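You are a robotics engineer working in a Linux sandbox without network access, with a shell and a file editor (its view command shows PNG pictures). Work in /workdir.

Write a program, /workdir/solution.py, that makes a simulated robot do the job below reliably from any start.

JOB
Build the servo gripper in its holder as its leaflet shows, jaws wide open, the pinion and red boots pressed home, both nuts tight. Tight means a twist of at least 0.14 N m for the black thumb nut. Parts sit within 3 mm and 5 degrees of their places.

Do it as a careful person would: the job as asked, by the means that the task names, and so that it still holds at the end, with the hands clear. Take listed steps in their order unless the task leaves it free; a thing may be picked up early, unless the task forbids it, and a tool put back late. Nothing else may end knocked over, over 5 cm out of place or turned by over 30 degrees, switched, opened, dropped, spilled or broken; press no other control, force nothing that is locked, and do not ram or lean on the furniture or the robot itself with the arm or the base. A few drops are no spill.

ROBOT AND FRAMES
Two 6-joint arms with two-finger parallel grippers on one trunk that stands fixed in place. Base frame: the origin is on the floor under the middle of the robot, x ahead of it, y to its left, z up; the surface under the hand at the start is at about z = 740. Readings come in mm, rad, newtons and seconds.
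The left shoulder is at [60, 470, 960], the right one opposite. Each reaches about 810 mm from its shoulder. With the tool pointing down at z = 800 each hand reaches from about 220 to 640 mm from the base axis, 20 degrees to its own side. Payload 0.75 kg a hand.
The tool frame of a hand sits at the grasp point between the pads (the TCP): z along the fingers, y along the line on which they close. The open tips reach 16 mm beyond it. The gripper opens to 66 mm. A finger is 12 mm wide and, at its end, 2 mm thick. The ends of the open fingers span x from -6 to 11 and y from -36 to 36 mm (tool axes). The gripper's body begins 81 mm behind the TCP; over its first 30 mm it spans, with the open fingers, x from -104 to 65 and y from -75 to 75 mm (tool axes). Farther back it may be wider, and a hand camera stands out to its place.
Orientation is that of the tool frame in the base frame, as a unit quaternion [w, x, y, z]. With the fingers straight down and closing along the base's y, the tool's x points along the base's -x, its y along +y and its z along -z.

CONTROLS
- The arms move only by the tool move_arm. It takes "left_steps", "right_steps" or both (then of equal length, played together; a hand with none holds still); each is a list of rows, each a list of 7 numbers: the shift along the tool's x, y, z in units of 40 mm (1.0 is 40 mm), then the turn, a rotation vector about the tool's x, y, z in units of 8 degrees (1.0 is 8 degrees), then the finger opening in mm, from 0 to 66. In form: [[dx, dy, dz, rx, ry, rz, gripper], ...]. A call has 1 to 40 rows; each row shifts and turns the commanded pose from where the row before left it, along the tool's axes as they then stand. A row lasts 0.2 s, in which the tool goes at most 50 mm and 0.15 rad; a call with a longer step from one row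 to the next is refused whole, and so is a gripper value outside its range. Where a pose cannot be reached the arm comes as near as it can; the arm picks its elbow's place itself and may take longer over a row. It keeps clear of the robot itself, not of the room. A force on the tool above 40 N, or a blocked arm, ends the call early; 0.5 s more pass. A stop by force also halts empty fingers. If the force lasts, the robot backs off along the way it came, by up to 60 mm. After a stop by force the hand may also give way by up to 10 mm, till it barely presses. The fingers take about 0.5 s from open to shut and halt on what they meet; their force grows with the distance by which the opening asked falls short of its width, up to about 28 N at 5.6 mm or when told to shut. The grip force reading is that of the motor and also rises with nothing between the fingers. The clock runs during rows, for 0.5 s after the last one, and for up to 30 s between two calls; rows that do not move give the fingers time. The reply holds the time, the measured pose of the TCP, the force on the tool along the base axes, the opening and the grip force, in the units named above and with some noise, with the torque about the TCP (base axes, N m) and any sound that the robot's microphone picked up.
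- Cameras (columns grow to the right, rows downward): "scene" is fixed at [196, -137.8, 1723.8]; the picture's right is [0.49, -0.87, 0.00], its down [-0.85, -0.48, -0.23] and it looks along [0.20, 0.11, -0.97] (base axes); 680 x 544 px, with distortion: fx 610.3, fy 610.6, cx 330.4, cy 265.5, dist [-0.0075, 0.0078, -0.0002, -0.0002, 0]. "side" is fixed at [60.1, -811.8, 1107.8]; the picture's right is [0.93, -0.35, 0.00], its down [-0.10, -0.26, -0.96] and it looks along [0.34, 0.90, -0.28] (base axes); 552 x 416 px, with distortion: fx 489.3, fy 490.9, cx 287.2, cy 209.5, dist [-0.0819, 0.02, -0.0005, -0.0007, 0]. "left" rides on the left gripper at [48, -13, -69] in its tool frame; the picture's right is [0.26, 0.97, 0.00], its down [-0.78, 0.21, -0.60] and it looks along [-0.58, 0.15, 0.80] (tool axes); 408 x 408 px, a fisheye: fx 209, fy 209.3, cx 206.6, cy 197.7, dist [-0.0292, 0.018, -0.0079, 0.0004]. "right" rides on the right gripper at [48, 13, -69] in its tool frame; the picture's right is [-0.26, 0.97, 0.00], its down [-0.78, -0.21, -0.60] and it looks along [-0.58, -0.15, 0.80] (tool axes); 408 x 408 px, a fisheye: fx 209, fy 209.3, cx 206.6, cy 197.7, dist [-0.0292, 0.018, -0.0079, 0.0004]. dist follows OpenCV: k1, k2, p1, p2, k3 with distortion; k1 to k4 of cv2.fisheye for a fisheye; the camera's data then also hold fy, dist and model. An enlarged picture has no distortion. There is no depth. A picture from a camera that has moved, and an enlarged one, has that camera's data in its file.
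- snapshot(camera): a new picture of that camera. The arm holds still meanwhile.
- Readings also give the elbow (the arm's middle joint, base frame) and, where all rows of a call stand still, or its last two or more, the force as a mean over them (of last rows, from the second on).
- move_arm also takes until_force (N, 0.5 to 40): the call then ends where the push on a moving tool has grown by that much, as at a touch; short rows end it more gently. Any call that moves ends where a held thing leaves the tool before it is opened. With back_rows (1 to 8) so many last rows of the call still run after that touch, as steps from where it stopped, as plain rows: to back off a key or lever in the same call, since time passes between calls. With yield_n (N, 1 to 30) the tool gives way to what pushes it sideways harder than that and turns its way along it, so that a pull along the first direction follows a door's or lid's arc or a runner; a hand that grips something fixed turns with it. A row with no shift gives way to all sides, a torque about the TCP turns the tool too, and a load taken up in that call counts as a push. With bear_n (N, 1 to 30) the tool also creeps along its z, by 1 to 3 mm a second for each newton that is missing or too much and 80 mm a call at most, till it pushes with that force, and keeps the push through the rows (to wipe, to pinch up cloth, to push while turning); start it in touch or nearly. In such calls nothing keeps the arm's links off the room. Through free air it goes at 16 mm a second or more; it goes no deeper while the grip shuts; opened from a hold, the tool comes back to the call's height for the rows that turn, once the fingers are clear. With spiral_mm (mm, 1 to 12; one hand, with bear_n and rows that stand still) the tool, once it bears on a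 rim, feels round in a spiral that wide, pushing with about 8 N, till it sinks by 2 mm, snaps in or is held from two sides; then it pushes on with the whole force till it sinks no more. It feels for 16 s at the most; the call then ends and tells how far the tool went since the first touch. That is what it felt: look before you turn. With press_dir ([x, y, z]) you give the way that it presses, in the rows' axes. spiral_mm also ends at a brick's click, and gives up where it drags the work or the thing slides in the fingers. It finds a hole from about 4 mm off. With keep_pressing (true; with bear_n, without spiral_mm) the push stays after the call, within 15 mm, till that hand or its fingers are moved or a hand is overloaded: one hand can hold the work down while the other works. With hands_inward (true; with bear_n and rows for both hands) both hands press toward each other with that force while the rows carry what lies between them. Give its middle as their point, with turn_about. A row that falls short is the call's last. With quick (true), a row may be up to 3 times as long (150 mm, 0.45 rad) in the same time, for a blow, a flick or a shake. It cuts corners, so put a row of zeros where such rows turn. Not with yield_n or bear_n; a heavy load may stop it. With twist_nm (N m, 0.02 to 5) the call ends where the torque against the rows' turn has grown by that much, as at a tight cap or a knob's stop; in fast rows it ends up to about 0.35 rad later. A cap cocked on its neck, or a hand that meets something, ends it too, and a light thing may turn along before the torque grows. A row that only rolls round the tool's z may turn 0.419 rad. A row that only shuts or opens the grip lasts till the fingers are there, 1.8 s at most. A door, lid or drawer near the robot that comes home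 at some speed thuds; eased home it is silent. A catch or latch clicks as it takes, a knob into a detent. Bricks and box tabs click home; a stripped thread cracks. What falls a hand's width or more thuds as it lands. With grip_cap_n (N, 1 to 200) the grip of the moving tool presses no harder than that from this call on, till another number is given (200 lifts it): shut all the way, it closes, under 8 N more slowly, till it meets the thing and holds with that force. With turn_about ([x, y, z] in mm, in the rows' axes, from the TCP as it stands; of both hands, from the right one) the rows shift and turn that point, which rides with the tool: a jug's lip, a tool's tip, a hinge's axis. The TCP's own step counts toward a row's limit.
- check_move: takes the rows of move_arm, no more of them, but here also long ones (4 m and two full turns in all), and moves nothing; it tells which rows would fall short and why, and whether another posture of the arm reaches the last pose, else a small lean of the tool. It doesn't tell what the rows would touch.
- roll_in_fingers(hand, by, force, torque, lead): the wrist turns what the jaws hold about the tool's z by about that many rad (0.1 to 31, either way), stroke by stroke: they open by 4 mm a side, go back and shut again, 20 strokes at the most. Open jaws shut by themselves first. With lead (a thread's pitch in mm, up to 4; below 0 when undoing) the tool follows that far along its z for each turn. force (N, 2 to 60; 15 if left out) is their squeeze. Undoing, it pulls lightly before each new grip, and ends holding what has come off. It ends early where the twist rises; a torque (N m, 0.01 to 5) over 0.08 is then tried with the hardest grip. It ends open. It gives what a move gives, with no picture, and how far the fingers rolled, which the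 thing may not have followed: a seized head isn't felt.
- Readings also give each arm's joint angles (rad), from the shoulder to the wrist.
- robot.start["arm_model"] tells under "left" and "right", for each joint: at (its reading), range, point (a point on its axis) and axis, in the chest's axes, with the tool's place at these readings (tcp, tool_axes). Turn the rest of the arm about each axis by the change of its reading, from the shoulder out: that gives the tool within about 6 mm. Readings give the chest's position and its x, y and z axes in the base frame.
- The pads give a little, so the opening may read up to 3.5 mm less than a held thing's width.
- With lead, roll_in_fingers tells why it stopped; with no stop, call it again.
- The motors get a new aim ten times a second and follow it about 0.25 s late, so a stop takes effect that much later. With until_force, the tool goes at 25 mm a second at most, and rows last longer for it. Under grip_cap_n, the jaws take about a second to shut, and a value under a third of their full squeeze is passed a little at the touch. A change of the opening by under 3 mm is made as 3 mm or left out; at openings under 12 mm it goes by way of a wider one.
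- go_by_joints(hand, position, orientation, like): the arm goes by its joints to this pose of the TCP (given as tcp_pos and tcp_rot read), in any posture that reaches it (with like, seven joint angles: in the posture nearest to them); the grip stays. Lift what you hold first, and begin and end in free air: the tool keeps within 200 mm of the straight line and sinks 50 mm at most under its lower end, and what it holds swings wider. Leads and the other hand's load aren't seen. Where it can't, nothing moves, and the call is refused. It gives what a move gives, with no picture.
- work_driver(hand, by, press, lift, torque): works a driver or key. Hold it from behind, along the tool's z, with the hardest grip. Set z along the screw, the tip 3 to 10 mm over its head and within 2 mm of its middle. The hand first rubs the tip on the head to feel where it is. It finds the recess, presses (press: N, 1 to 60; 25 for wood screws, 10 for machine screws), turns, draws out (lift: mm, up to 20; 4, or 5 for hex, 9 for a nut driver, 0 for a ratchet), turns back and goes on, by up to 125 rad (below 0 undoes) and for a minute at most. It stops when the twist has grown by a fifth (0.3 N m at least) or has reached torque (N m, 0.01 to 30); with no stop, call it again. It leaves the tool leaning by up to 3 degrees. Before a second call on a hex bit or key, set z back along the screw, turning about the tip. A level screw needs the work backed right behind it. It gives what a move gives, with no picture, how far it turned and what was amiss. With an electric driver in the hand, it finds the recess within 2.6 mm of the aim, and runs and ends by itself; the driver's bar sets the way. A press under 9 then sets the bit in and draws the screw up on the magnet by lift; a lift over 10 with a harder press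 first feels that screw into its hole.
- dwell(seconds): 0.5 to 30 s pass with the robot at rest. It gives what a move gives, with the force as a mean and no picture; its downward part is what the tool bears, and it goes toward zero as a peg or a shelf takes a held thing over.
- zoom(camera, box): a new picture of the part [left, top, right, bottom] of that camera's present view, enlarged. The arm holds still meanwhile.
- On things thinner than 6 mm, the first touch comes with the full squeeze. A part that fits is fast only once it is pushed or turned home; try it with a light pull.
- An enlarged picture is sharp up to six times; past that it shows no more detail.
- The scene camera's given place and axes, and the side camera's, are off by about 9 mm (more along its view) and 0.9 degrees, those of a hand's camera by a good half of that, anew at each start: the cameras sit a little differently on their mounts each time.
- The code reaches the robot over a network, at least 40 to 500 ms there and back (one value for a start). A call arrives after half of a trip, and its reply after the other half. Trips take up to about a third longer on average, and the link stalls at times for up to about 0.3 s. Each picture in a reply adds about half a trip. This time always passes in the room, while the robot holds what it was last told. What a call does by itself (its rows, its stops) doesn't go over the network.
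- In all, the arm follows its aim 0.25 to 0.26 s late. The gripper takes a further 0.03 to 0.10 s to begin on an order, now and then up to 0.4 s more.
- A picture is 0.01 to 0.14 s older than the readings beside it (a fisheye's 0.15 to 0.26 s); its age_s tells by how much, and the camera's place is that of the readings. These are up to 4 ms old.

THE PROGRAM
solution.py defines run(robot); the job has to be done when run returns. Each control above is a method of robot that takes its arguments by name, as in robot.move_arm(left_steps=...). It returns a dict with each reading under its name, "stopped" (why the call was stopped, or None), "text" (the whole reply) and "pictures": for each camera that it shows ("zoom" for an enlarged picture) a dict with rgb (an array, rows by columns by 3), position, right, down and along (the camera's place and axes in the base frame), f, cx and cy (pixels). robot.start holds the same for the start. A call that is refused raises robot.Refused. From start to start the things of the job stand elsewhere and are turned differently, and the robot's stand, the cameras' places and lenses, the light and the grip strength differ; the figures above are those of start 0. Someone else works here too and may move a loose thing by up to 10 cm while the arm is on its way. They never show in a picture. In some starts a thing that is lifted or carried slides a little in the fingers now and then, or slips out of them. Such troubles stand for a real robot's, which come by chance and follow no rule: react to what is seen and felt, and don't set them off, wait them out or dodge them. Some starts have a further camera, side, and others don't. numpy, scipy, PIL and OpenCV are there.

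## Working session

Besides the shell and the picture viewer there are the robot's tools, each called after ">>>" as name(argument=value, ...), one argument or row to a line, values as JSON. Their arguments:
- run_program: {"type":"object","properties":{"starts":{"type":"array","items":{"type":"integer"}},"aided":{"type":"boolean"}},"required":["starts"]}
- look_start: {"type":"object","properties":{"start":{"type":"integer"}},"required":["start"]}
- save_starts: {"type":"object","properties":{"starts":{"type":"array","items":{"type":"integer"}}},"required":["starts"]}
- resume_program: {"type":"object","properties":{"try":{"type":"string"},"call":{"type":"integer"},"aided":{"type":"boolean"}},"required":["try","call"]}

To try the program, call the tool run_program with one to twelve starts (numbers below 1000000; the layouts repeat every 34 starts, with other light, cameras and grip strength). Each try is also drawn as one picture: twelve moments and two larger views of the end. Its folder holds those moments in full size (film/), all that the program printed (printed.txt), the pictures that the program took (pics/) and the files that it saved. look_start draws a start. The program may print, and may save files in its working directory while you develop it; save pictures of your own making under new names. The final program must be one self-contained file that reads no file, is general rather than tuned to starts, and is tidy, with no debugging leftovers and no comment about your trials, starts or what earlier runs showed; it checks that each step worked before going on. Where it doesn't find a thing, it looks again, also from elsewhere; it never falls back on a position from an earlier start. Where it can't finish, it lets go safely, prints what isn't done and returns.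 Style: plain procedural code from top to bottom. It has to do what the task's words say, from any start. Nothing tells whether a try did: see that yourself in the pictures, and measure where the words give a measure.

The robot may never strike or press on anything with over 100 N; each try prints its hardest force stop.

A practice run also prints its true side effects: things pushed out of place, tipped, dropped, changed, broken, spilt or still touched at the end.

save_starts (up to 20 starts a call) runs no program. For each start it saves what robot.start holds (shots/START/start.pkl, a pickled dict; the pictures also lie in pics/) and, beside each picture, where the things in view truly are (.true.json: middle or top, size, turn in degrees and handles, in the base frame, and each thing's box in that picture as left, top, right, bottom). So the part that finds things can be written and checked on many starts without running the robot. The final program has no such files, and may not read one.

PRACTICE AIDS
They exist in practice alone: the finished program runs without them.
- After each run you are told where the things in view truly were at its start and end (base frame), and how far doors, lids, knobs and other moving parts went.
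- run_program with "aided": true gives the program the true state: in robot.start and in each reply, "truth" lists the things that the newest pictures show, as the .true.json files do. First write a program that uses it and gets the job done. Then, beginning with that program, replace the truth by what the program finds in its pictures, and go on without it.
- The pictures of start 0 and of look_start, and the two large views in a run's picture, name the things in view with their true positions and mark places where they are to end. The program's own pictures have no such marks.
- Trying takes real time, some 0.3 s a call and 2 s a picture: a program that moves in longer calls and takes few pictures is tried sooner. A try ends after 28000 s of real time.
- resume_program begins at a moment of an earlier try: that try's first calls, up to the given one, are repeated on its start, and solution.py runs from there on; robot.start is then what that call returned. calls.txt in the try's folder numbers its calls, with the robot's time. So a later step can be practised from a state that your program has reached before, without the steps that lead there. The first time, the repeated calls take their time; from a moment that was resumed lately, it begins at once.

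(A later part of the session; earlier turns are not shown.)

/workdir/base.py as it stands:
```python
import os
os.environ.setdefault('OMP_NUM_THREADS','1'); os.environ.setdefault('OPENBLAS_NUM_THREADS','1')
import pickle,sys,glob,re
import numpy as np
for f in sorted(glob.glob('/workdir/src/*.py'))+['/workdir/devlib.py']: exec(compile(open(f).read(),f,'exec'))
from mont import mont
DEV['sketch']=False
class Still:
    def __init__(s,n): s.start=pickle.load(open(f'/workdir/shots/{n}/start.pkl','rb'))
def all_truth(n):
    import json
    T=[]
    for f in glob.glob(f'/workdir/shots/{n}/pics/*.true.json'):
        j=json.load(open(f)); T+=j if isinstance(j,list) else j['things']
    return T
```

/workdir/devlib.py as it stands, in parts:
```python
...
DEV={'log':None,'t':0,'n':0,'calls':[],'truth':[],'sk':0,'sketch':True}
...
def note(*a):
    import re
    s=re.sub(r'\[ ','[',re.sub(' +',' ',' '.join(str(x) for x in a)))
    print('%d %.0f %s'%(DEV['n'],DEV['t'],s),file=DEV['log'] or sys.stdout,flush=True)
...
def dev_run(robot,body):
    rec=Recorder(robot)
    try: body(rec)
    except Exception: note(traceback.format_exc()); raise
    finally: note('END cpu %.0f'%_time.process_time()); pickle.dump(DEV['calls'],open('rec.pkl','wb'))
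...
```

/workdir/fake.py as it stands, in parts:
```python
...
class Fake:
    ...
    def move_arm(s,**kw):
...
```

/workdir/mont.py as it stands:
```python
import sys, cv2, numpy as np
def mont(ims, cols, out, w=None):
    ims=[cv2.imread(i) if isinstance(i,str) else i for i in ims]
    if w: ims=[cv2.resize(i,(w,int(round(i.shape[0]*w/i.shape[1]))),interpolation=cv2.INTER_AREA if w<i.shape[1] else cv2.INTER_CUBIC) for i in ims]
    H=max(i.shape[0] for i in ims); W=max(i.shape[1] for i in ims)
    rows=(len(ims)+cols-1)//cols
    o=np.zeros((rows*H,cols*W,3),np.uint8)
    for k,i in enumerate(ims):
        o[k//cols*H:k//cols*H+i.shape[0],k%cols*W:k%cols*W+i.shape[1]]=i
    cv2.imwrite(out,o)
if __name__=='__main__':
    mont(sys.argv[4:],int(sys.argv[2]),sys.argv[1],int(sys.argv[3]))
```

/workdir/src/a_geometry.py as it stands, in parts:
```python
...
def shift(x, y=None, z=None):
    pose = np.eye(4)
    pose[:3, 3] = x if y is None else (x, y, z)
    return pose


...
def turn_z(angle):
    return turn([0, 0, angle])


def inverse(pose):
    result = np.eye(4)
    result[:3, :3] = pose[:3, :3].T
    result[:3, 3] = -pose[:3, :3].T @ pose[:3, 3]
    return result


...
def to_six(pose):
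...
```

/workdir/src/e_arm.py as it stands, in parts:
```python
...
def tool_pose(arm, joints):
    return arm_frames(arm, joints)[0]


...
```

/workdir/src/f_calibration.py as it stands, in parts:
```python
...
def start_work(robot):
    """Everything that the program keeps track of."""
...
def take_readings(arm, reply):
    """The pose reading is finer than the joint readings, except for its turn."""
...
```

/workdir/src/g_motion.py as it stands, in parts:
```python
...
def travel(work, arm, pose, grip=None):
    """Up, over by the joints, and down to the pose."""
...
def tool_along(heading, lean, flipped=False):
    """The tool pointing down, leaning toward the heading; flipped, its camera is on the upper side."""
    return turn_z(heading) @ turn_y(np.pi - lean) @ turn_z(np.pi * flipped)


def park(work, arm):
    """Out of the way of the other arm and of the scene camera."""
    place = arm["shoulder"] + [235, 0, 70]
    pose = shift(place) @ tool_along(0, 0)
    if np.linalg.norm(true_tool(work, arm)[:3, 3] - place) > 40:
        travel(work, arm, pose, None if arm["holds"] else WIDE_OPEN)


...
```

>>> run_program(
  starts=[3,6],
  aided=true,
)

```text
start 3: the program ran to its end; ended at 294 s after 267 calls; force stops 0; side effects: none; picture: runs/023_start3/film.png
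truly, at the start (base frame, mm): gripper servo middle [372.0, 76.0, 761.0], turned -143.0 degrees; guide plate middle [597.0, -35.0, 746.0], turned -62.0 degrees; gripper cover middle [371.0, 242.0, 744.0], turned 56.0 degrees; rack jaw middle [595.0, 208.0, 765.0], turned -149.0 degrees; rack jaw middle [428.0, -77.0, 765.0], turned -157.0 degrees; pinion middle [314.0, -39.0, 752.0], turned -87.0 degrees; finger boot middle [421.0, 164.0, 749.0], turned -95.0 degrees; black thumb nut middle [304.0, 151.0, 748.0], turned -122.0 degrees; finger boot middle [513.0, 234.0, 749.0], turned 177.0 degrees; black thumb nut middle [452.0, 77.0, 748.0], turned 27.0 degrees; battery middle [336.0, -175.0, 747.0], turned -93.0 degrees; battery middle [378.0, -175.0, 747.0], turned -86.0 degrees; yellow gear motor middle [455.0, -175.0, 751.0], turned -90.0 degrees; rover wheel middle [456.0, -255.0, 771.0], turned 0.0 degrees; bumper middle [353.0, -285.0, 749.0], turned -96.0 degrees; gripper housing middle [535.0, 95.0, 778.0], turned -90.0 degrees
truly, at the end (base frame, mm): gripper servo middle [372.0, 76.0, 761.0], turned -143.0 degrees; guide plate middle [597.0, -35.0, 746.0], turned -62.0 degrees; gripper cover middle [371.0, 242.0, 744.0], turned 56.0 degrees; rack jaw middle [595.0, 208.0, 765.0], turned -149.0 degrees; rack jaw middle [428.0, -77.0, 765.0], turned -157.0 degrees; pinion middle [314.0, -39.0, 752.0], turned -87.0 degrees; finger boot middle [421.0, 164.0, 749.0], turned -95.0 degrees; black thumb nut middle [304.0, 151.0, 748.0], turned -122.0 degrees; finger boot middle [513.0, 234.0, 749.0], turned 177.0 degrees; black thumb nut middle [452.0, 77.0, 748.0], turned 27.0 degrees; gripper housing middle [535.0, 95.0, 778.0], turned -90.0 degrees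; leaflet middle [790.0, 33.0, 873.0], turned -92.0 degrees; spacer sleeve middle [360.0, -470.0, 754.0], turned 90.0 degrees; spacer sleeve middle [366.0, -420.0, 754.0], turned 90.0 degrees; spacer sleeve middle [360.0, -370.0, 754.0], turned 90.0 degrees; yellow gear motor middle [455.0, -175.0, 751.0], turned -90.0 degrees

start 6: the program ran to its end; ended at 357 s after 267 calls; force stops 0; side effects: none; picture: runs/023_start6/film.png
truly, at the start (base frame, mm): gripper servo middle [284.0, -4.0, 761.0], turned 27.0 degrees; guide plate middle [410.0, 127.0, 746.0], turned -15.0 degrees; gripper cover middle [375.0, 2.0, 744.0], turned -138.0 degrees; rack jaw middle [283.0, -114.0, 765.0], turned -113.0 degrees; rack jaw middle [290.0, 87.0, 765.0], turned -107.0 degrees; pinion middle [428.0, -101.0, 752.0], turned -39.0 degrees; finger boot middle [512.0, -130.0, 749.0], turned -58.0 degrees; black thumb nut middle [551.0, 89.0, 748.0], turned -120.0 degrees; finger boot middle [583.0, 14.0, 749.0], turned 71.0 degrees; black thumb nut middle [375.0, -84.0, 748.0], turned -36.0 degrees; battery middle [328.0, -275.0, 747.0], turned -86.0 degrees; battery middle [286.0, -275.0, 747.0], turned -93.0 degrees; yellow gear motor middle [405.0, -275.0, 751.0], turned -90.0 degrees; gripper housing middle [485.0, -5.0, 778.0], turned -90.0 degrees; rover wheel middle [406.0, -355.0, 771.0], turned 0.0 degrees; bumper middle [303.0, -385.0, 749.0], turned -96.0 degrees
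truly, at the end (base frame, mm): gripper servo middle [284.0, -4.0, 761.0], turned 27.0 degrees; guide plate middle [410.0, 127.0, 746.0], turned -15.0 degrees; gripper cover middle [375.0, 2.0, 744.0], turned -138.0 degrees; rack jaw middle [283.0, -114.0, 765.0], turned -113.0 degrees; rack jaw middle [290.0, 87.0, 765.0], turned -107.0 degrees; pinion middle [428.0, -101.0, 752.0], turned -39.0 degrees; finger boot middle [512.0, -130.0, 749.0], turned -58.0 degrees; black thumb nut middle [551.0, 89.0, 748.0], turned -120.0 degrees; finger boot middle [583.0, 14.0, 749.0], turned 71.0 degrees; black thumb nut middle [375.0, -84.0, 748.0], turned -36.0 degrees; gripper housing middle [485.0, -5.0, 778.0], turned -90.0 degrees; leaflet middle [741.0, -15.0, 873.0], turned -90.0 degrees; spacer sleeve middle [310.0, -470.0, 754.0], turned 90.0 degrees; spacer sleeve middle [316.0, -520.0, 754.0], turned 90.0 degrees; bumper middle [303.0, -385.0, 749.0], turned -96.0 degrees; spacer sleeve middle [310.0, -570.0, 754.0], turned 90.0 degrees
```

```bash
cd /workdir; paste <(cut -d' ' -f4- runs/023_start3/log.txt | awk '{printf "%-75s\n",$0}') <(cut -d' ' -f5- runs/023_start6/log.txt| sed 's/\] \[.*//') | cut -c1-140
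```

```text
5 4 [0.6 -1.2 -1.4 -1.6] s 3.2 [-0. 2. -3. 1. -2. -0.] [-8. 5. 1.]         	4 [-4.2 -5.4 -6.2 -5.5] s 5.3 [-1. 1. 1. 1. -5. -2.
5 4 [0.2 -0.4 -1.7 -1.5] s 8.7 [-0. 1. -0. 0. -1. -0.] [-6. 4. 1.]         	4 [0.3 0.8 1.5 1.7] s 7.6 [-0. 0. 3. -1. 2. 0.
5 4 [11.8 11.9 12. 11.9] s 0.8 [-0. 3. -5. 0. 12. -0.] [-7. 7. 0.]         	4 [-0.4 -0.2 -1.1 -0.7] s 12.3 [-0. -0. 8. -1. -1. -1.
5 4 [0.1 0.4 0.4 0.5] s 4.4 [-0. 1. 1. 0. 0. 0.] [1. -1. 1.]               	4 [-0.6 0.4 0.5 0.6] s 15.6 [-2. -0. 5. 2. 1. -3.
5 -4 [-0.3 0.7 1.3 1.1] s -0.8 [-0. 1. -2. -0. 1. -0.] [-7. 4. -1.]        	-4 [2.2 3.2 3.2 3.1] s 8.5 [-0. 0. -2. 1. 3. 0.
5 -4 [2.8 2.8 2.6 2.5] s -7.3 [-0. 1. -4. -0. 3. -0.] [-6. 4. 0.]          	-4 [-2. -2.4 -2.6 -2.6] s 7.1 [-1. 0. -1. 2. -3. 0.
5 -4 [-2.2 -2.5 -3.7 -3.9] s -7.4 [-0. 1. -0. -1. -4. -0.] [-3. 1. 2.]     	-4 [-1.8 -1.9 -2.3 -2.5] s 5.5 [-0. -0. -0. -0. -2. -0.
5 -4 [0.2 -3.5 -11.2 -12. ] s 0.6 [-0. 0. 1. 4. -12. 2.] [3. -3. 2.]       	-4 [-4.4 -4.5 -4.5 -4.5] s 6.0 [0. 0. -0. 0. -5. -1.
5 -4 [-0.1 -0.2 -0.3 -0.1] s -3.3 [-1. 0. 0. 1. -0. -2.] [-3. 2. 1.]       	-4 [-2.3 -2.3 -2.6 -2.6] s 4.7 [0. -0. -0. -1. -3. 1.
5 10 [-0.1 -0. -0.4 -0.3] s 7.0 [-0. 1. 2. 1. -0. -0.] [3. -3. 1.]         	10 [-0.9 -1.5 -0.8 -0.7] s 15.3 [0. -1. 3. -5. -1. 0.
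5 -10 [-1.5 -1.5 -1.4 -1.5] s -1.5 [0. 1. -0. -1. -1. 0.] [0. -1. 1.]      	-10 [-0.6 -1.3 -1.8 -1.7] s 7.0 [-0. -1. 1. -0. -2. -0.
4 4 [-0. -0. -0. -0.] s -0.1 [0. -0. 1. -0. -1. -0.] [-0. 1. 1.]           	4 [0. 0. 0. 0.] s 2.9 [0. 0. -1. 0. -1. 0.
4 4 [6.9 6.8 6.8 6.8] s -3.0 [-0. 0. 1. 7. -2. -3.] [3. -2. 1.]            	4 [6.7 6.7 6.7 6.8] s 0.1 [0. 0. -1. 7. 2. -0.
4 4 [-0. -0. -0. -0.1] s 1.1 [-0. 0. -0. -0. -0. -0.] [-1. 0. -0.]         	4 [5.8 6.4 6.3 6.3] s -2.2 [-1. 1. -1. 6. 0. -1.
4 4 [-0. 0. 0.1 0.1] s 5.1 [0. -0. 1. 0. -1. 0.] [-2. 1. 1.]               	4 [0. 0. 0. 0.] s 1.7 [0. -0. -0. 0. -0. 0.
4 -4 [0. 0. -0. -0.] s 1.1 [-0. 0. -0. -0. -0. -0.] [-0. 1. 1.]            	-4 [-0. -0. -0. -0.] s -2.3 [-0. -1. 2. -0. -1. -0.
4 -4 [0. 0.6 0.6 0.6] s -3.5 [-0. 0. 0. 1. 0. -0.] [-1. 2. 0.]             	-4 [0. 0. -0. -0.] s -6.2 [-0. -0. 0. -0. 0. -0.
4 -4 [0. -0. -0. -0.] s -7.4 [-0. 0. 0. -0. 0. -0.] [-1. 1. -0.]           	-4 [-11.7 -11.7 -11.7 -11.6] s 1.4 [0. 0. -1. -12. -2. 2.
4 -4 [-8.2 -9.4 -9.4 -9.4] s -2.0 [0. 0. 1. -9. -0. 0.] [2. -0. -0.]       	-4 [-0. 0. -0.1 -0.1] s -2.5 [0. 0. -1. -0. -0. 0.
4 -4 [0. 0. 0. 0.] s -6.0 [-0. 0. -0. 0. 0. -0.] [1. -1. -0.]              	-4 [0. -0. -0. -0.] s -6.5 [-0. -0. -0. -0. -0. -0.
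4 10 [6.5 6.5 6.5 6.5] s -2.5 [-0. -0. 1. 6. -0. -1.] [2. -1. -0.]         	10 [5.2 6.9 6.9 6.9] s -3.4 [-0. -0. 0. 7. 1. -2.
4 -10 [-8.7 -8.8 -8.8 -8.8] s -3.8 [0. -0. 1. -9. -1. 0.] [1. -0. 1.]      	-10 [-11.8 -11.9 -11.9 -11.9] s -1.5 [-0. -1. 2. -12. -4. 2.
3 4 [2.6 2.9 1.9 1.9] s 4.2 [-0. 0. 2. -1. 2. -0.] [-1. 2. -2.]            	4 [-1.1 -1.1 -1.1 -1.1] s -12.6 [-0. 0. -1. 0. 6. 0.
3 4 [6.2 6.2 7.3 7.7] s 0.6 [0. -0. 8. -0. -3. -1.] [4. -4. 0.]            	4 [7.3 8.9 9.3 10.4] s -19.0 [0. -1. 10. 0. -6. 0.
3 4 [5.7 6. 7.2 7.2] s -2.6 [0. -0. 7. -1. -5. 0.] [5. -5. 1.]             	4 [3.8 4.3 4.6 4.3] s -19.3 [-0. -0. 4. 1. 3. -1.
3 4 [0.2 0.5 0.9 1.1] s 0.3 [-0. -0. 1. 0. 4. -0.] [2. -1. -0.]            	4 [7.2 8.3 8.7 9.6] s -25.0 [-1. -2. 10. 0. -6. 0.
3 -4 [-4.6 -4.8 -5.9 -6.1] s 2.4 [0. 0. -6. 0. 7. 0.] [-6. 6. -1.]         	-4 [-1.5 -1.7 -1.9 -2.6] s -26.4 [-0. 0. -3. 0. 4. 0.
3 -4 [0. 0.9 1.1 1.4] s -3.0 [-0. -0. 1. -0. -8. -0.] [3. -2. 0.]          	-4 [-9.3 -11.7 -13. -13.2] s -17.2 [1. 0. -13. 0. 10. 0.
3 -4 [0.3 -1.4 -2. -2.1] s -4.9 [0. -0. -2. 0. 3. 0.] [-4. 2. -2.]         	-4 [-0.5 -1.2 -1.9 -2.8] s -18.4 [0. 0. -3. -0. 0. -1.
3 -4 [-6.8 -7.4 -8.4 -8.6] s -0.3 [0. 1. -9. -2. 5. 0.] [-8. 7. -1.]       	-4 [1. 1.2 1.6 2.2] s -24.6 [-0. -1. 2. -2. -16. 0.
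3 -4 [-0.9 -1.3 -1.6 -2.5] s -1.8 [0. 0. -2. 0. -2. -0.] [-3. 2. -0.]      	-4 [-0. -0.5 -0.6 -0.8] s -27.8 [-0. -1. -1. -0. 1. -0.
3 10 [-0.5 -0.5 -0.3 -0.5] s 8.7 [1. 1. -1. -4. 2. 9.] [-2. 1. -0.]        	10 [-0.5 -0. 0.9 1.5] s -19.2 [0. -1. 1. 0. 1. 1.
3 -10 [-7.6 -8. -8.8 -8.9] s 7.6 [0. 1. -9. -1. 5. 0.] [-8. 7. -0.]        	-10 [-0.4 -1.5 -2.7 -3. ] s -26.2 [-0. 1. -3. -0. 1. -0.
1 4 [0.4 0.8 0.9 0.9] s 3.9 [1. 0. 1. 6. -4. -4.] [2. -0. 0.]              	4 [1.8 1.9 1.9 2.2] s 4.5 [2. 0. -3. -0. -0. 1.
1 4 [4. 3.9 4. 4. ] s 3.9 [4. -1. 2. -0. -0. 0.] [4. -4. 1.]               	4 [2.9 3. 2.9 3. ] s 5.6 [3. -1. 1. 1. -2. 0.
1 4 [2. 2.2 2.2 2.2] s 5.7 [2. 0. 0. 0. -1. -2.] [-1. 0. 1.]               	4 [2.9 3.4 3.8 3.8] s 5.8 [4. 0. -1. -1. 0. -0.
1 4 [4.9 5.3 5.3 5.4] s 4.3 [5. 0. 0. -1. -0. 1.] [1. 1. 0.]               	4 [5.9 6.4 6.1 6.1] s 3.6 [6. 1. -3. 2. 3. 0.
1 -4 [0. -0.1 -0.2 -0.2] s 0.5 [-0. 0. 0. -0. 0. -0.] [0. -2. 1.]          	-4 [-4. -4.4 -4.5 -4.6] s 4.2 [-5. 0. -1. 1. 1. -7.
1 -4 [-3.5 -3.8 -4.1 -4.1] s 0.7 [-4. -0. -0. 0. 0. -3.] [2. -1. -0.]      	-4 [-0.4 -0.4 -0.6 -0.6] s 0.8 [-1. 0. -1. -6. 2. 8.
1 -4 [-2.5 -2.6 -2.7 -2.9] s -0.5 [-3. 0. 1. -1. -1. 1.] [2. -2. -0.]      	-4 [-3. -3.3 -3.4 -3.4] s 0.2 [-3. 1. -1. 0. -0. 0.
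1 -4 [-3.7 -4.3 -4.4 -4.4] s -0.1 [-4. 0. -0. -1. -0. 0.] [2. -2. 2.]      	-4 [-4.5 -5. -5. -5.2] s 1.4 [-5. -0. -0. 5. -0. -3.
1 -4 [-2. -2.7 -2.8 -2.7] s -1.4 [-3. -0. -1. -2. 1. 2.] [-5. 3. -1.]      	-4 [-3.4 -4.4 -4.5 -4.7] s 2.1 [-5. 1. -2. 2. -0. -2.
1 10 [2.1 4.5 4.6 4.6] s 4.0 [5. 0. -1. 6. 0. -3.] [-0. 0. -0.]            	10 [7.7 7.6 7.8 7.8] s 4.3 [8. -1. 3. -5. -0. 1.
1 -10 [-5.9 -7.1 -7.1 -7. ] s 1.0 [-7. 0. 0. 0. -0. 0.] [3. -2. 1.]        	-10 [-6.7 -7.3 -7.4 -7.3] s 1.7 [-7. -1. 2. 6. -2. -1.
6 4 [8. 8.5 8.5 8.5] s -4.6 [0. -0. 1. -3. -1. 9.] [1. -0. 0.]             	4 [7.4 7. 7. 7. ] s 1.6 [-0. -0. 0. -5. 3. 7.
6 4 [0. 0. -0. -0.] s -0.5 [-0. -0. 0. -0. 0. -0.] [1. -0. 1.]             	4 [-0. -0. -0. 0.] s 5.6 [0. 0. -0. 0. -0. 0.
6 4 [1.3 0.9 0.9 0.9] s 2.6 [-0. -0. -0. 5. -0. 1.] [-1. -0. -1.]          	4 [7.1 7. 7.1 6.9] s 2.6 [-0. -0. 1. -2. -6. 7.
6 4 [6.1 6.1 6.1 6.1] s 0.5 [-0. 0. -1. -2. 1. 6.] [0. 0. -1.]             	4 [-0. -0. -0. -0.1] s 6.7 [-0. -0. 1. -0. -1. -0.
6 -4 [-0. 0.1 0.3 0.3] s -3.8 [0. 1. -2. -1. 0. 0.] [-5. 5. -1.]           	-4 [0. 0. 0. -0.] s 2.7 [-0. -0. 0. -0. -0. -0.
6 -4 [-0. -0.1 -0.1 -0.1] s -7.7 [-0. 0. -1. 1. 0. -0.] [-4. 3. -2.]       	-4 [0. 0. 0. 0.] s -1.3 [0. 0. 0. 0. 0. 0.
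6 -4 [-6.4 -7. -7. -7. ] s -4.6 [0. -0. 1. -0. -1. -7.] [2. -1. 2.]        	-4 [-11.4 -11.4 -11.5 -11.4] s 6.2 [0. -0. -2. 4. 8. -11.
6 -4 [0. 0. 0. -0.2] s -8.4 [-0. 0. 0. 1. -0. -0.] [2. -1. 0.]             	-4 [-0.1 -0.1 -0.3 -0.4] s 2.5 [-1. 1. -2. 1. -0. -0.
6 -4 [-6.6 -6.5 -6.5 -6.5] s -5.9 [-0. -0. 0. 0. 0. -7.] [0. -1. 1.]       	-4 [0. 0.1 0.1 0. ] s -1.5 [-0. 0. -2. -1. 0. 0.
6 10 [6.3 6.3 6.6 6.6] s -2.5 [0. 0. 0. -3. 0. 7.] [1. -0. -0.]            	10 [-0.4 -0.3 0.4 0.4] s 8.1 [0. 0. 1. -1. -4. 0.
6 -10 [-9. -9. -9. -9.] s -3.5 [-0. -0. 1. 0. -1. -9.] [1. -0. 1.]         	-10 [-0. -0. 0.1 0.1] s -1.9 [0. -1. 2. 0. -0. 0.
2 8 [0. 0.2 0.6 0.7] s 8.8 [-0. 1. 1. -0. -1. -0.] [-3. 3. 1.]             	8 [-0.1 0.2 0.4 0.6] s 24.0 [-0. 1. 0. 2. 0. -0.
2 8 [6.5 6.8 7. 7.7] s 9.0 [0. 8. -1. -0. 3. 0.] [-6. 5. 1.]               	8 [3. 3.5 3.8 4.1] s 27.9 [-0. 4. 0. -0. 0. -7.
2 8 [7.1 7.6 8.1 8.1] s 9.0 [0. 8. -2. 0. 1. -1.] [-8. 7. 0.]              	8 [5.3 5.2 5.2 5.6] s 30.3 [0. 6. 2. -2. -5. 0.
2 8 [3.8 7.4 8.1 8.2] s 8.7 [0. 8. -1. -0. 0. 1.] [-8. 5. 1.]              	8 [10.3 12.2 12.3 12.9] s 25.4 [-0. 13. -2. -0. 3. 3.
2 -8 [-0.1 -0. -0. 0.1] s 0.6 [-0. 0. 0. 1. 0. -0.] [4. -3. 1.]            	-8 [0.3 0.9 0.8 0.9] s 16.5 [-0. 1. -5. 1. 4. -0.
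2 -8 [-0.2 -0.9 -1.1 -1.2] s -6.2 [0. -1. 1. -1. -1. -1.] [6. -5. -1.]     	-8 [0.1 -0.2 -0.6 -0.3] s 8.7 [-0. -0. -6. -1. 8. -0.
2 -8 [-0.2 -0.5 -0.8 -1.2] s -13.0 [-0. -1. 0. -1. -1. 0.] [9. -5. -2.]    	-8 [-0.1 -0.6 -1.6 -2.1] s 2.9 [0. -2. -0. -1. -1. 0.
2 -8 [-5.9 -6.2 -7.1 -7.4] s -13.6 [-0. -7. 5. 4. -7. -2.] [6. -5. -4.]    	-8 [-1.8 -2.9 -4.1 -4.7] s -0.4 [-0. -5. 5. -0. -10. 0.
2 -8 [-1.8 -3.2 -4.1 -4.6] s -17.0 [-0. -5. -0. -1. 3. -2.] [9. -7. -4.]   	-8 [-1.4 -2.3 -3. -3.4] s -5.0 [0. -3. -0. 1. 6. -1.
2 20 [-0.5 -0.6 -0. -0.1] s 3.1 [-0. -0. -2. -0. 2. 1.] [-5. 2. -0.]       	20 [-1.4 -1.2 -1.7 -1.9] s 16.9 [0. -2. 2. -0. -3. 0.
2 -20 [0.1 -0.6 -2. -2.2] s -14.6 [-0. -2. 1. -1. -0. -1.] [3. -1. -4.]    	-20 [-0. -0.7 -2.3 -2.7] s -0.3 [1. -3. 0. -2. 4. 2.
cpu 1                                                                      	1
```

```bash
cd /workdir && cat > solution.py <<'E'
import sys; sys.path.insert(0,'/workdir')
from base import *
import base
def run(robot): dev_run(robot,body)
def body(robot):
    work=start_work(robot); work['estimate'][:4]=[535,95,740,0]
    arm=work['arms']['left']; park(work,work['arms']['right'])
    pose=shift(520,120,880)@tool_along(-.65,.25)@turn_z(.5)
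    travel(work,arm,pose); robot.dwell(seconds=3); take_readings(arm,DEV['last'])
    cmd=arm['joints']+arm['slack']
    for j in (4,3,2,0,1):
        for d in np.array([4,4,4,4,-4,-4,-4,-4,-4,10,-10])*(2 if j==1 else 1):
            q0=arm['joints'].copy(); new=cmd+np.eye(6)[j]*d/1000; e=np.eye(6)[5]*.02
            C=[cmd,new+e,new-e,new+e,new]
            rows=[[*map(float,to_six(inverse(tool_pose(arm,a))@tool_pose(arm,b))/ROW_UNITS),66.] for a,b in zip(C,C[1:])]; cmd=new
            out=[]
            for k in range(2):
                r=robot.move_arm(left_steps=rows) if k==0 else robot.dwell(seconds=.5)
                take_readings(arm,r); out.append((arm['joints']-q0)[j]*1000)
            note('j',j+1,'%3d'%d,np.round(out,1),'s %.1f'%((cmd-arm['joints'])[j]*1000),((arm['joints']-q0)*1000).round().astype(int),arm['force'].round().astype(int))
E
```

```text
(no output)
```

>>> run_program(
  starts=[3],
  aided=true,
)

```text
start 3: the program ran to its end; ended at 147 s after 113 calls; force stops 0; side effects: none; picture: runs/024_start3/film.png
truly, at the start (base frame, mm): gripper servo middle [372.0, 76.0, 761.0], turned -143.0 degrees; guide plate middle [597.0, -35.0, 746.0], turned -62.0 degrees; gripper cover middle [371.0, 242.0, 744.0], turned 56.0 degrees; rack jaw middle [595.0, 208.0, 765.0], turned -149.0 degrees; rack jaw middle [428.0, -77.0, 765.0], turned -157.0 degrees; pinion middle [314.0, -39.0, 752.0], turned -87.0 degrees; finger boot middle [421.0, 164.0, 749.0], turned -95.0 degrees; black thumb nut middle [304.0, 151.0, 748.0], turned -122.0 degrees; finger boot middle [513.0, 234.0, 749.0], turned 177.0 degrees; black thumb nut middle [452.0, 77.0, 748.0], turned 27.0 degrees; battery middle [336.0, -175.0, 747.0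], turned -93.0 degrees; battery middle [378.0, -175.0, 747.0], turned -86.0 degrees; yellow gear motor middle [455.0, -175.0, 751.0], turned -90.0 degrees; rover wheel middle [456.0, -255.0, 771.0], turned 0.0 degrees; bumper middle [353.0, -285.0, 749.0], turned -96.0 degrees; gripper housing middle [535.0, 95.0, 778.0], turned -90.0 degrees
truly, at the end (base frame, mm): gripper servo middle [372.0, 76.0, 761.0], turned -143.0 degrees; guide plate middle [597.0, -35.0, 746.0], turned -62.0 degrees; gripper cover middle [371.0, 242.0, 744.0], turned 56.0 degrees; rack jaw middle [595.0, 208.0, 765.0], turned -149.0 degrees; rack jaw middle [428.0, -77.0, 765.0], turned -157.0 degrees; pinion middle [314.0, -39.0, 752.0], turned -87.0 degrees; finger boot middle [421.0, 164.0, 749.0], turned -95.0 degrees; black thumb nut middle [304.0, 151.0, 748.0], turned -122.0 degrees; finger boot middle [513.0, 234.0, 749.0], turned 177.0 degrees; black thumb nut middle [452.0, 77.0, 748.0], turned 27.0 degrees; gripper housing middle [535.0, 95.0, 778.0], turned -90.0 degrees; leaflet middle [790.0, 33.0, 873.0], turned -92.0 degrees; spacer sleeve middle [360.0, -470.0, 754.0], turned 90.0 degrees; spacer sleeve middle [366.0, -420.0, 754.0], turned 90.0 degrees; spacer sleeve middle [360.0, -370.0, 754.0], turned 90.0 degrees; yellow gear motor middle [455.0, -175.0, 751.0], turned -90.0 degrees
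```

```bash
cd /workdir; cut -d' ' -f4- runs/024_start3/log.txt
```

```text
5 4 [-2.4 -2.2] s 3.7 [0 4 -5 -1 -2 2] [-7 7 0]
5 4 [3.4 2.9] s 4.8 [-1 1 -1 -1 3 -1] [4 -3 2]
5 4 [2.4 2.4] s 6.3 [0 0 1 4 2 -3] [-2 1 0]
5 4 [1. 1.] s 9.4 [0 0 2 -3 1 3] [-3 2 0]
5 -4 [4.5 4.9] s 0.5 [0 0 -2 0 5 -7] [-10 7 -1]
5 -4 [-0.5 -0.5] s -3.0 [0 1 -1 0 -1 0] [-3 3 1]
5 -4 [-12.5 -14. ] s 7.0 [0 0 5 0 -14 4] [1 -2 1]
5 -4 [0.5 0.4] s 2.5 [0 1 -1 -1 0 0] [-6 4 0]
5 -4 [-2.5 -3.8] s 2.3 [0 0 -3 0 -4 -2] [-5 4 1]
5 10 [-0.1 -0.5] s 12.8 [0 0 2 2 0 5] [3 -4 0]
5 -10 [-3.7 -3.7] s 6.5 [0 0 0 0 -4 -1] [2 -2 1]
4 4 [2.6 2.6] s 1.3 [0 0 1 3 -1 0] [2 -2 1]
4 4 [2.7 2.7] s 2.6 [0 0 1 3 0 -2] [7 -4 1]
4 4 [7.1 7.1] s -0.6 [0 0 4 7 -5 1] [0 0 0]
4 4 [3.4 4.2] s -0.8 [-1 0 -1 4 0 -7] [-6 4 -2]
4 -4 [-7.6 -7. ] s 2.3 [0 0 0 -7 0 3] [0 0 0]
4 -4 [-2.7 -2.7] s 1.0 [0 0 0 -3 0 0] [0 -1 -1]
4 -4 [-3.7 -3.7] s 0.6 [0 0 0 -4 0 7] [0 -2 0]
4 -4 [-3. -3.] s -0.4 [0 0 1 -3 -1 -7] [2 -1 1]
4 -4 [-4.9 -4.9] s 0.5 [0 0 0 -5 0 0] [1 -1 0]
4 10 [8.2 8.1] s 2.4 [0 0 0 8 1 6] [1 0 0]
4 -10 [-6.5 -6.5] s -1.2 [0 0 0 -6 0 -1] [1 -1 0]
3 4 [-1. 2.1] s -5.9 [0 0 2 -2 1 -7] [6 -5 2]
3 4 [-0.6 -0.4] s -1.5 [0 0 0 0 2 1] [-4 2 1]
3 4 [1.7 2.1] s 0.4 [-1 0 2 0 0 -1] [4 -3 0]
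3 4 [4.3 3.2] s 1.3 [0 0 3 1 9 3] [-9 8 -2]
3 -4 [-3.7 -3.4] s 0.6 [0 1 -3 0 -2 -1] [4 -3 1]
3 -4 [0.2 0. ] s -3.4 [0 0 0 -4 -2 6] [-5 4 0]
3 -4 [-1.2 -1.7] s -5.7 [0 0 -2 1 -1 -4] [-6 6 -2]
3 -4 [-3.6 -4. ] s -5.7 [-1 1 -4 4 -2 1] [-7 6 -1]
3 -4 [-6.5 -6.7] s -3.0 [0 0 -7 -4 3 -3] [-8 5 -1]
3 10 [0.3 1.5] s 5.5 [0 0 1 -2 -1 4] [3 -2 1]
3 -10 [-6.3 -6.6] s 2.2 [0 1 -7 3 4 -4] [-5 5 0]
1 4 [2.9 3.2] s 2.7 [3 0 1 -2 0 4] [1 0 1]
1 4 [2.5 2.7] s 4.0 [3 0 0 2 -1 -4] [1 -1 0]
1 4 [3.9 4. ] s 4.0 [4 1 0 -2 -1 -2] [2 -1 1]
1 4 [3.2 3.2] s 4.7 [3 0 1 2 0 3] [1 -2 2]
1 -4 [-2.2 -2.3] s 3.1 [-2 0 0 1 -1 -2] [2 -1 1]
1 -4 [-2.9 -2.9] s 2.0 [-3 0 2 -5 0 2] [4 -2 1]
1 -4 [-3.2 -3. ] s 0.9 [-3 1 0 1 0 2] [0 -1 0]
1 -4 [-3.8 -3.9] s 0.8 [-4 0 0 3 0 -5] [1 -1 1]
1 -4 [-4.3 -4.2] s 1.1 [-4 0 -1 0 0 3] [-6 5 -1]
1 10 [7.5 7.5] s 3.5 [8 0 0 -2 0 -4] [-6 5 0]
1 -10 [-7.8 -7.8] s 1.3 [-8 0 -1 2 0 5] [3 -1 1]
2 8 [0.4 0.6] s 13.9 [0 1 3 0 -5 -1] [-2 1 2]
2 8 [8.6 8.6] s 13.2 [0 9 -1 -1 3 -1] [-10 7 1]
2 8 [7.5 7.9] s 13.4 [0 8 -1 0 -1 0] [-8 6 0]
2 8 [4.8 4.7] s 16.7 [0 5 5 1 -6 -7] [3 -2 3]
2 -8 [-0.3 -0.4] s 9.1 [0 0 0 -2 4 4] [-5 4 -1]
2 -8 [0.2 0. ] s 1.1 [0 0 -1 0 2 3] [6 -5 -1]
2 -8 [-0.8 -1.1] s -5.9 [0 -1 1 0 -3 -3] [7 -6 -2]
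2 -8 [-2.5 -3.3] s -10.5 [-1 -3 0 2 1 1] [12 -9 -2]
2 -8 [-6.1 -6.2] s -12.3 [0 -6 -5 0 8 1] [-1 0 -4]
2 20 [-0.2 -0.2] s 7.9 [0 0 0 -3 -4 2] [3 -1 0]
2 -20 [-0.7 -1.4] s -10.8 [0 -1 3 -1 -4 -2] [13 -10 -2]
cpu 1
```

```bash
cd /workdir; ls; wc -l src/*.py devlib.py; cat src/a_geometry.py src/b_shapes.py
```

```text
__pycache__
base.py
dev0.py
devlib.py
ed.py
exp_nut.py
fake.py
fm.py
kin0.py
lay.py
lay2.py
lg.sh
lib0.py
meas.py
mont.py
pics
plot.py
pm.py
rec.py
rect.py
replay.py
runs
shots
show.py
solution.py
src
start0
t1.py
t10.py
t11.py
t12.py
t13.py
t14.py
t15.py
t16.py
t17.py
t18.py
t19.py
t2.py
t20.py
t21.py
t22.py
t23.py
t24.py
t3.py
t4.py
t5.py
t6.py
t7.py
t8.py
t9.py
v
   97 src/a_geometry.py
  101 src/b_shapes.py
  126 src/c_models.py
  191 src/d_vision.py
   59 src/e_arm.py
  219 src/f_calibration.py
  259 src/g_motion.py
  179 src/h_planning.py
  228 src/i_survey.py
  157 src/j_handling.py
   87 src/k_steps.py
   35 src/l_nuts.py
  100 devlib.py
 1838 total
import itertools

import cv2
import numpy as np
from scipy.spatial import ConvexHull

# ---------------------------------------------------------------------------
# Poses: 4 x 4 matrices, millimetres and radians
# ---------------------------------------------------------------------------

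DEG = np.pi / 180
UP = np.array([0.0, 0.0, 1.0])


def unit(v):
    return np.asarray(v, float) / (np.linalg.norm(v, axis=-1, keepdims=True) + 1e-12)


def shift(x, y=None, z=None):
    pose = np.eye(4)
    pose[:3, 3] = x if y is None else (x, y, z)
    return pose


def turn(vector):
    pose = np.eye(4)
    pose[:3, :3] = cv2.Rodrigues(np.asarray(vector, float))[0]
    return pose


def turn_x(angle):
    return turn([angle, 0, 0])


def turn_y(angle):
    return turn([0, angle, 0])


def turn_z(angle):
    return turn([0, 0, angle])


def inverse(pose):
    result = np.eye(4)
    result[:3, :3] = pose[:3, :3].T
    result[:3, 3] = -pose[:3, :3].T @ pose[:3, 3]
    return result


def apply(pose, points):
    return np.asarray(points, float) @ pose[:3, :3].T + pose[:3, 3]


def from_six(six):
    """Pose from a shift and a rotation vector."""
    return shift(six[:3]) @ turn(six[3:])


def to_six(pose):
    rot = pose[:3, :3]
    axis = np.array([rot[2, 1] - rot[1, 2], rot[0, 2] - rot[2, 0], rot[1, 0] - rot[0, 1]]) / 2
    sine, cosine = np.linalg.norm(axis), (np.trace(rot) - 1) / 2
    if cosine < -0.99:
        vector = cv2.Rodrigues(np.ascontiguousarray(rot))[0].ravel()
    else:
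        vector = axis * (np.arctan2(sine, cosine) / sine if sine > 1e-9 else 1.0)
    return np.concatenate([pose[:3, 3], vector])


def yaw_of(pose):
    return np.arctan2(pose[1, 0] - pose[0, 1], pose[0, 0] + pose[1, 1])


def tilt_of(pose):
    return np.arccos(np.clip(pose[2, 2], -1, 1))


def wrap(angle, period=2 * np.pi):
    return (angle + period / 2) % period - period / 2


def spread(mm, degrees):
    """The covariance of a pose, from one or three standard deviations of each kind."""
    return np.diag(np.concatenate([np.ones(3) * mm, np.ones(3) * degrees * DEG]) ** 2)


def between(start, end, share):
    """The pose that share of the way along the straight line and the shortest turn."""
    pose = start @ turn(to_six(inverse(start) @ end)[3:] * share)
    pose[:3, 3] = start[:3, 3] + share * (end[:3, 3] - start[:3, 3])
    return pose


def lifted(pose, height):
    return shift(0, 0, height) @ pose


# ---------------------------------------------------------------------------
# Shapes: convex solids (what they hide and hit) and their edges (what is seen)
# ---------------------------------------------------------------------------

EDGE_STEP = 1.5


def hull_planes(corners):
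    """Faces [nx, ny, nz, d] of the convex hull; inside is n.p + d < 0."""
    planes = ConvexHull(corners).equations
    return planes[np.unique(planes.round(4), axis=0, return_index=True)[1]]


def segment(a, b):
    """Samples [point, direction] along a straight edge."""
    a, b = np.asarray(a, float), np.asarray(b, float)
    count = max(1, int(round(np.linalg.norm(b - a) / EDGE_STEP)))
    points = a + (np.arange(count)[:, None] + 0.5) / count * (b - a)
    return np.hstack([points, np.tile(unit(b - a), (count, 1))])


def outline(polygon, z):
    return np.vstack([segment([*a, z], [*b, z]) for a, b in zip(polygon, np.roll(polygon, -1, 0))])


def circle(x, y, radius, z):
    count = max(12, int(2 * np.pi * radius / EDGE_STEP))
    a = np.arange(count) * 2 * np.pi / count
    return np.column_stack([x + radius * np.cos(a), y + radius * np.sin(a), 0 * a + z,
                            -np.sin(a), np.cos(a), 0 * a])


def rectangle(x0, x1, y0, y1):
    return np.array([[x0, y0], [x1, y0], [x1, y1], [x0, y1]], float)


def raised(polygon, z0, z1):
    return np.array([[x, y, z] for z in (z0, z1) for x, y in polygon])


def block(x0, x1, y0, y1, z0, z1):
    polygon = rectangle(x0, x1, y0, y1)
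    edges = [outline(polygon, z0), outline(polygon, z1)]
    edges += [segment([x, y, z0], [x, y, z1]) for x, y in polygon]
    return {"corners": raised(polygon, z0, z1), "edges": np.vstack(edges)}


def loft(near, far):
    """The solid between two polygons in space; the far one's sides are no edges."""
    edges = [segment(a, b) for a, b in [*zip(near, far), *zip(near, np.roll(near, -1, 0))]]
    return {"corners": np.vstack([near, far]).astype(float), "edges": np.vstack(edges)}


def rounded_slab(half_x, half_y, radius, z0, z1):
    polygon = []
    for quarter, (sx, sy) in enumerate([(1, 1), (-1, 1), (-1, -1), (1, -1)]):
        for a in (quarter + np.linspace(0, 1, 4)) * np.pi / 2:
            polygon.append([sx * (half_x - radius) + radius * np.cos(a),
                            sy * (half_y - radius) + radius * np.sin(a)])
    polygon = np.array(polygon)
    return {"corners": raised(polygon, z0, z1),
            "edges": np.vstack([outline(polygon, z0), outline(polygon, z1)])}


def cylinder(x, y, radius, z0, z1, rims=(0, 1)):
    a = np.arange(16) * np.pi / 8
    polygon = np.column_stack([x + radius * np.cos(a), y + radius * np.sin(a)])
    edges = [np.zeros((0, 6))] + [circle(x, y, radius, (z0, z1)[rim]) for rim in rims]
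    return {"corners": raised(polygon, z0, z1), "edges": np.vstack(edges),
            "round": (x, y, radius, z0, z1)}


def depth_outside(solids, points):
    """How far each point lies outside the nearest solid (below zero: inside)."""
    planes, starts = solids
    distance = points @ planes[:, :3].T + planes[:, 3]
    return np.maximum.reduceat(distance, starts, axis=1).min(axis=1)


def join_solids(plane_sets):
    starts = np.cumsum([0] + [len(planes) for planes in plane_sets[:-1]])
    return np.vstack(plane_sets), starts


def make_shape(pieces, marks=(), hidden=()):
    """Union of pieces. Marks are further edges; hidden pieces have no edges."""
    solids = join_solids([hull_planes(piece["corners"]) for piece in [*pieces, *hidden]])
    edges = np.vstack([piece["edges"] for piece in pieces])
    first = unit(np.cross(edges[:, 3:], [0.31, 0.17, 0.93]))
    second = np.cross(edges[:, 3:], first)
    filled = sum(depth_outside(solids, edges[:, :3] + 0.4 * (np.cos(a) * first + np.sin(a) * second)) < 0
                 for a in (np.arange(24) + 0.37) * np.pi / 12)
    edges = edges[(np.abs(filled - 12) > 2) & (filled < 22)]
    corners = np.vstack([piece["corners"] for piece in [*pieces, *hidden]])
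    return {"solids": solids, "edges": np.vstack([edges, *marks]), "marks": np.vstack([edges[:0], *marks]),
            "corners": corners,
            "low": corners.min(axis=0), "high": corners.max(axis=0),
            "pieces": [piece["corners"] for piece in [*pieces, *hidden]],
            "rounds": [piece["round"] for piece in pieces if "round" in piece]}
```

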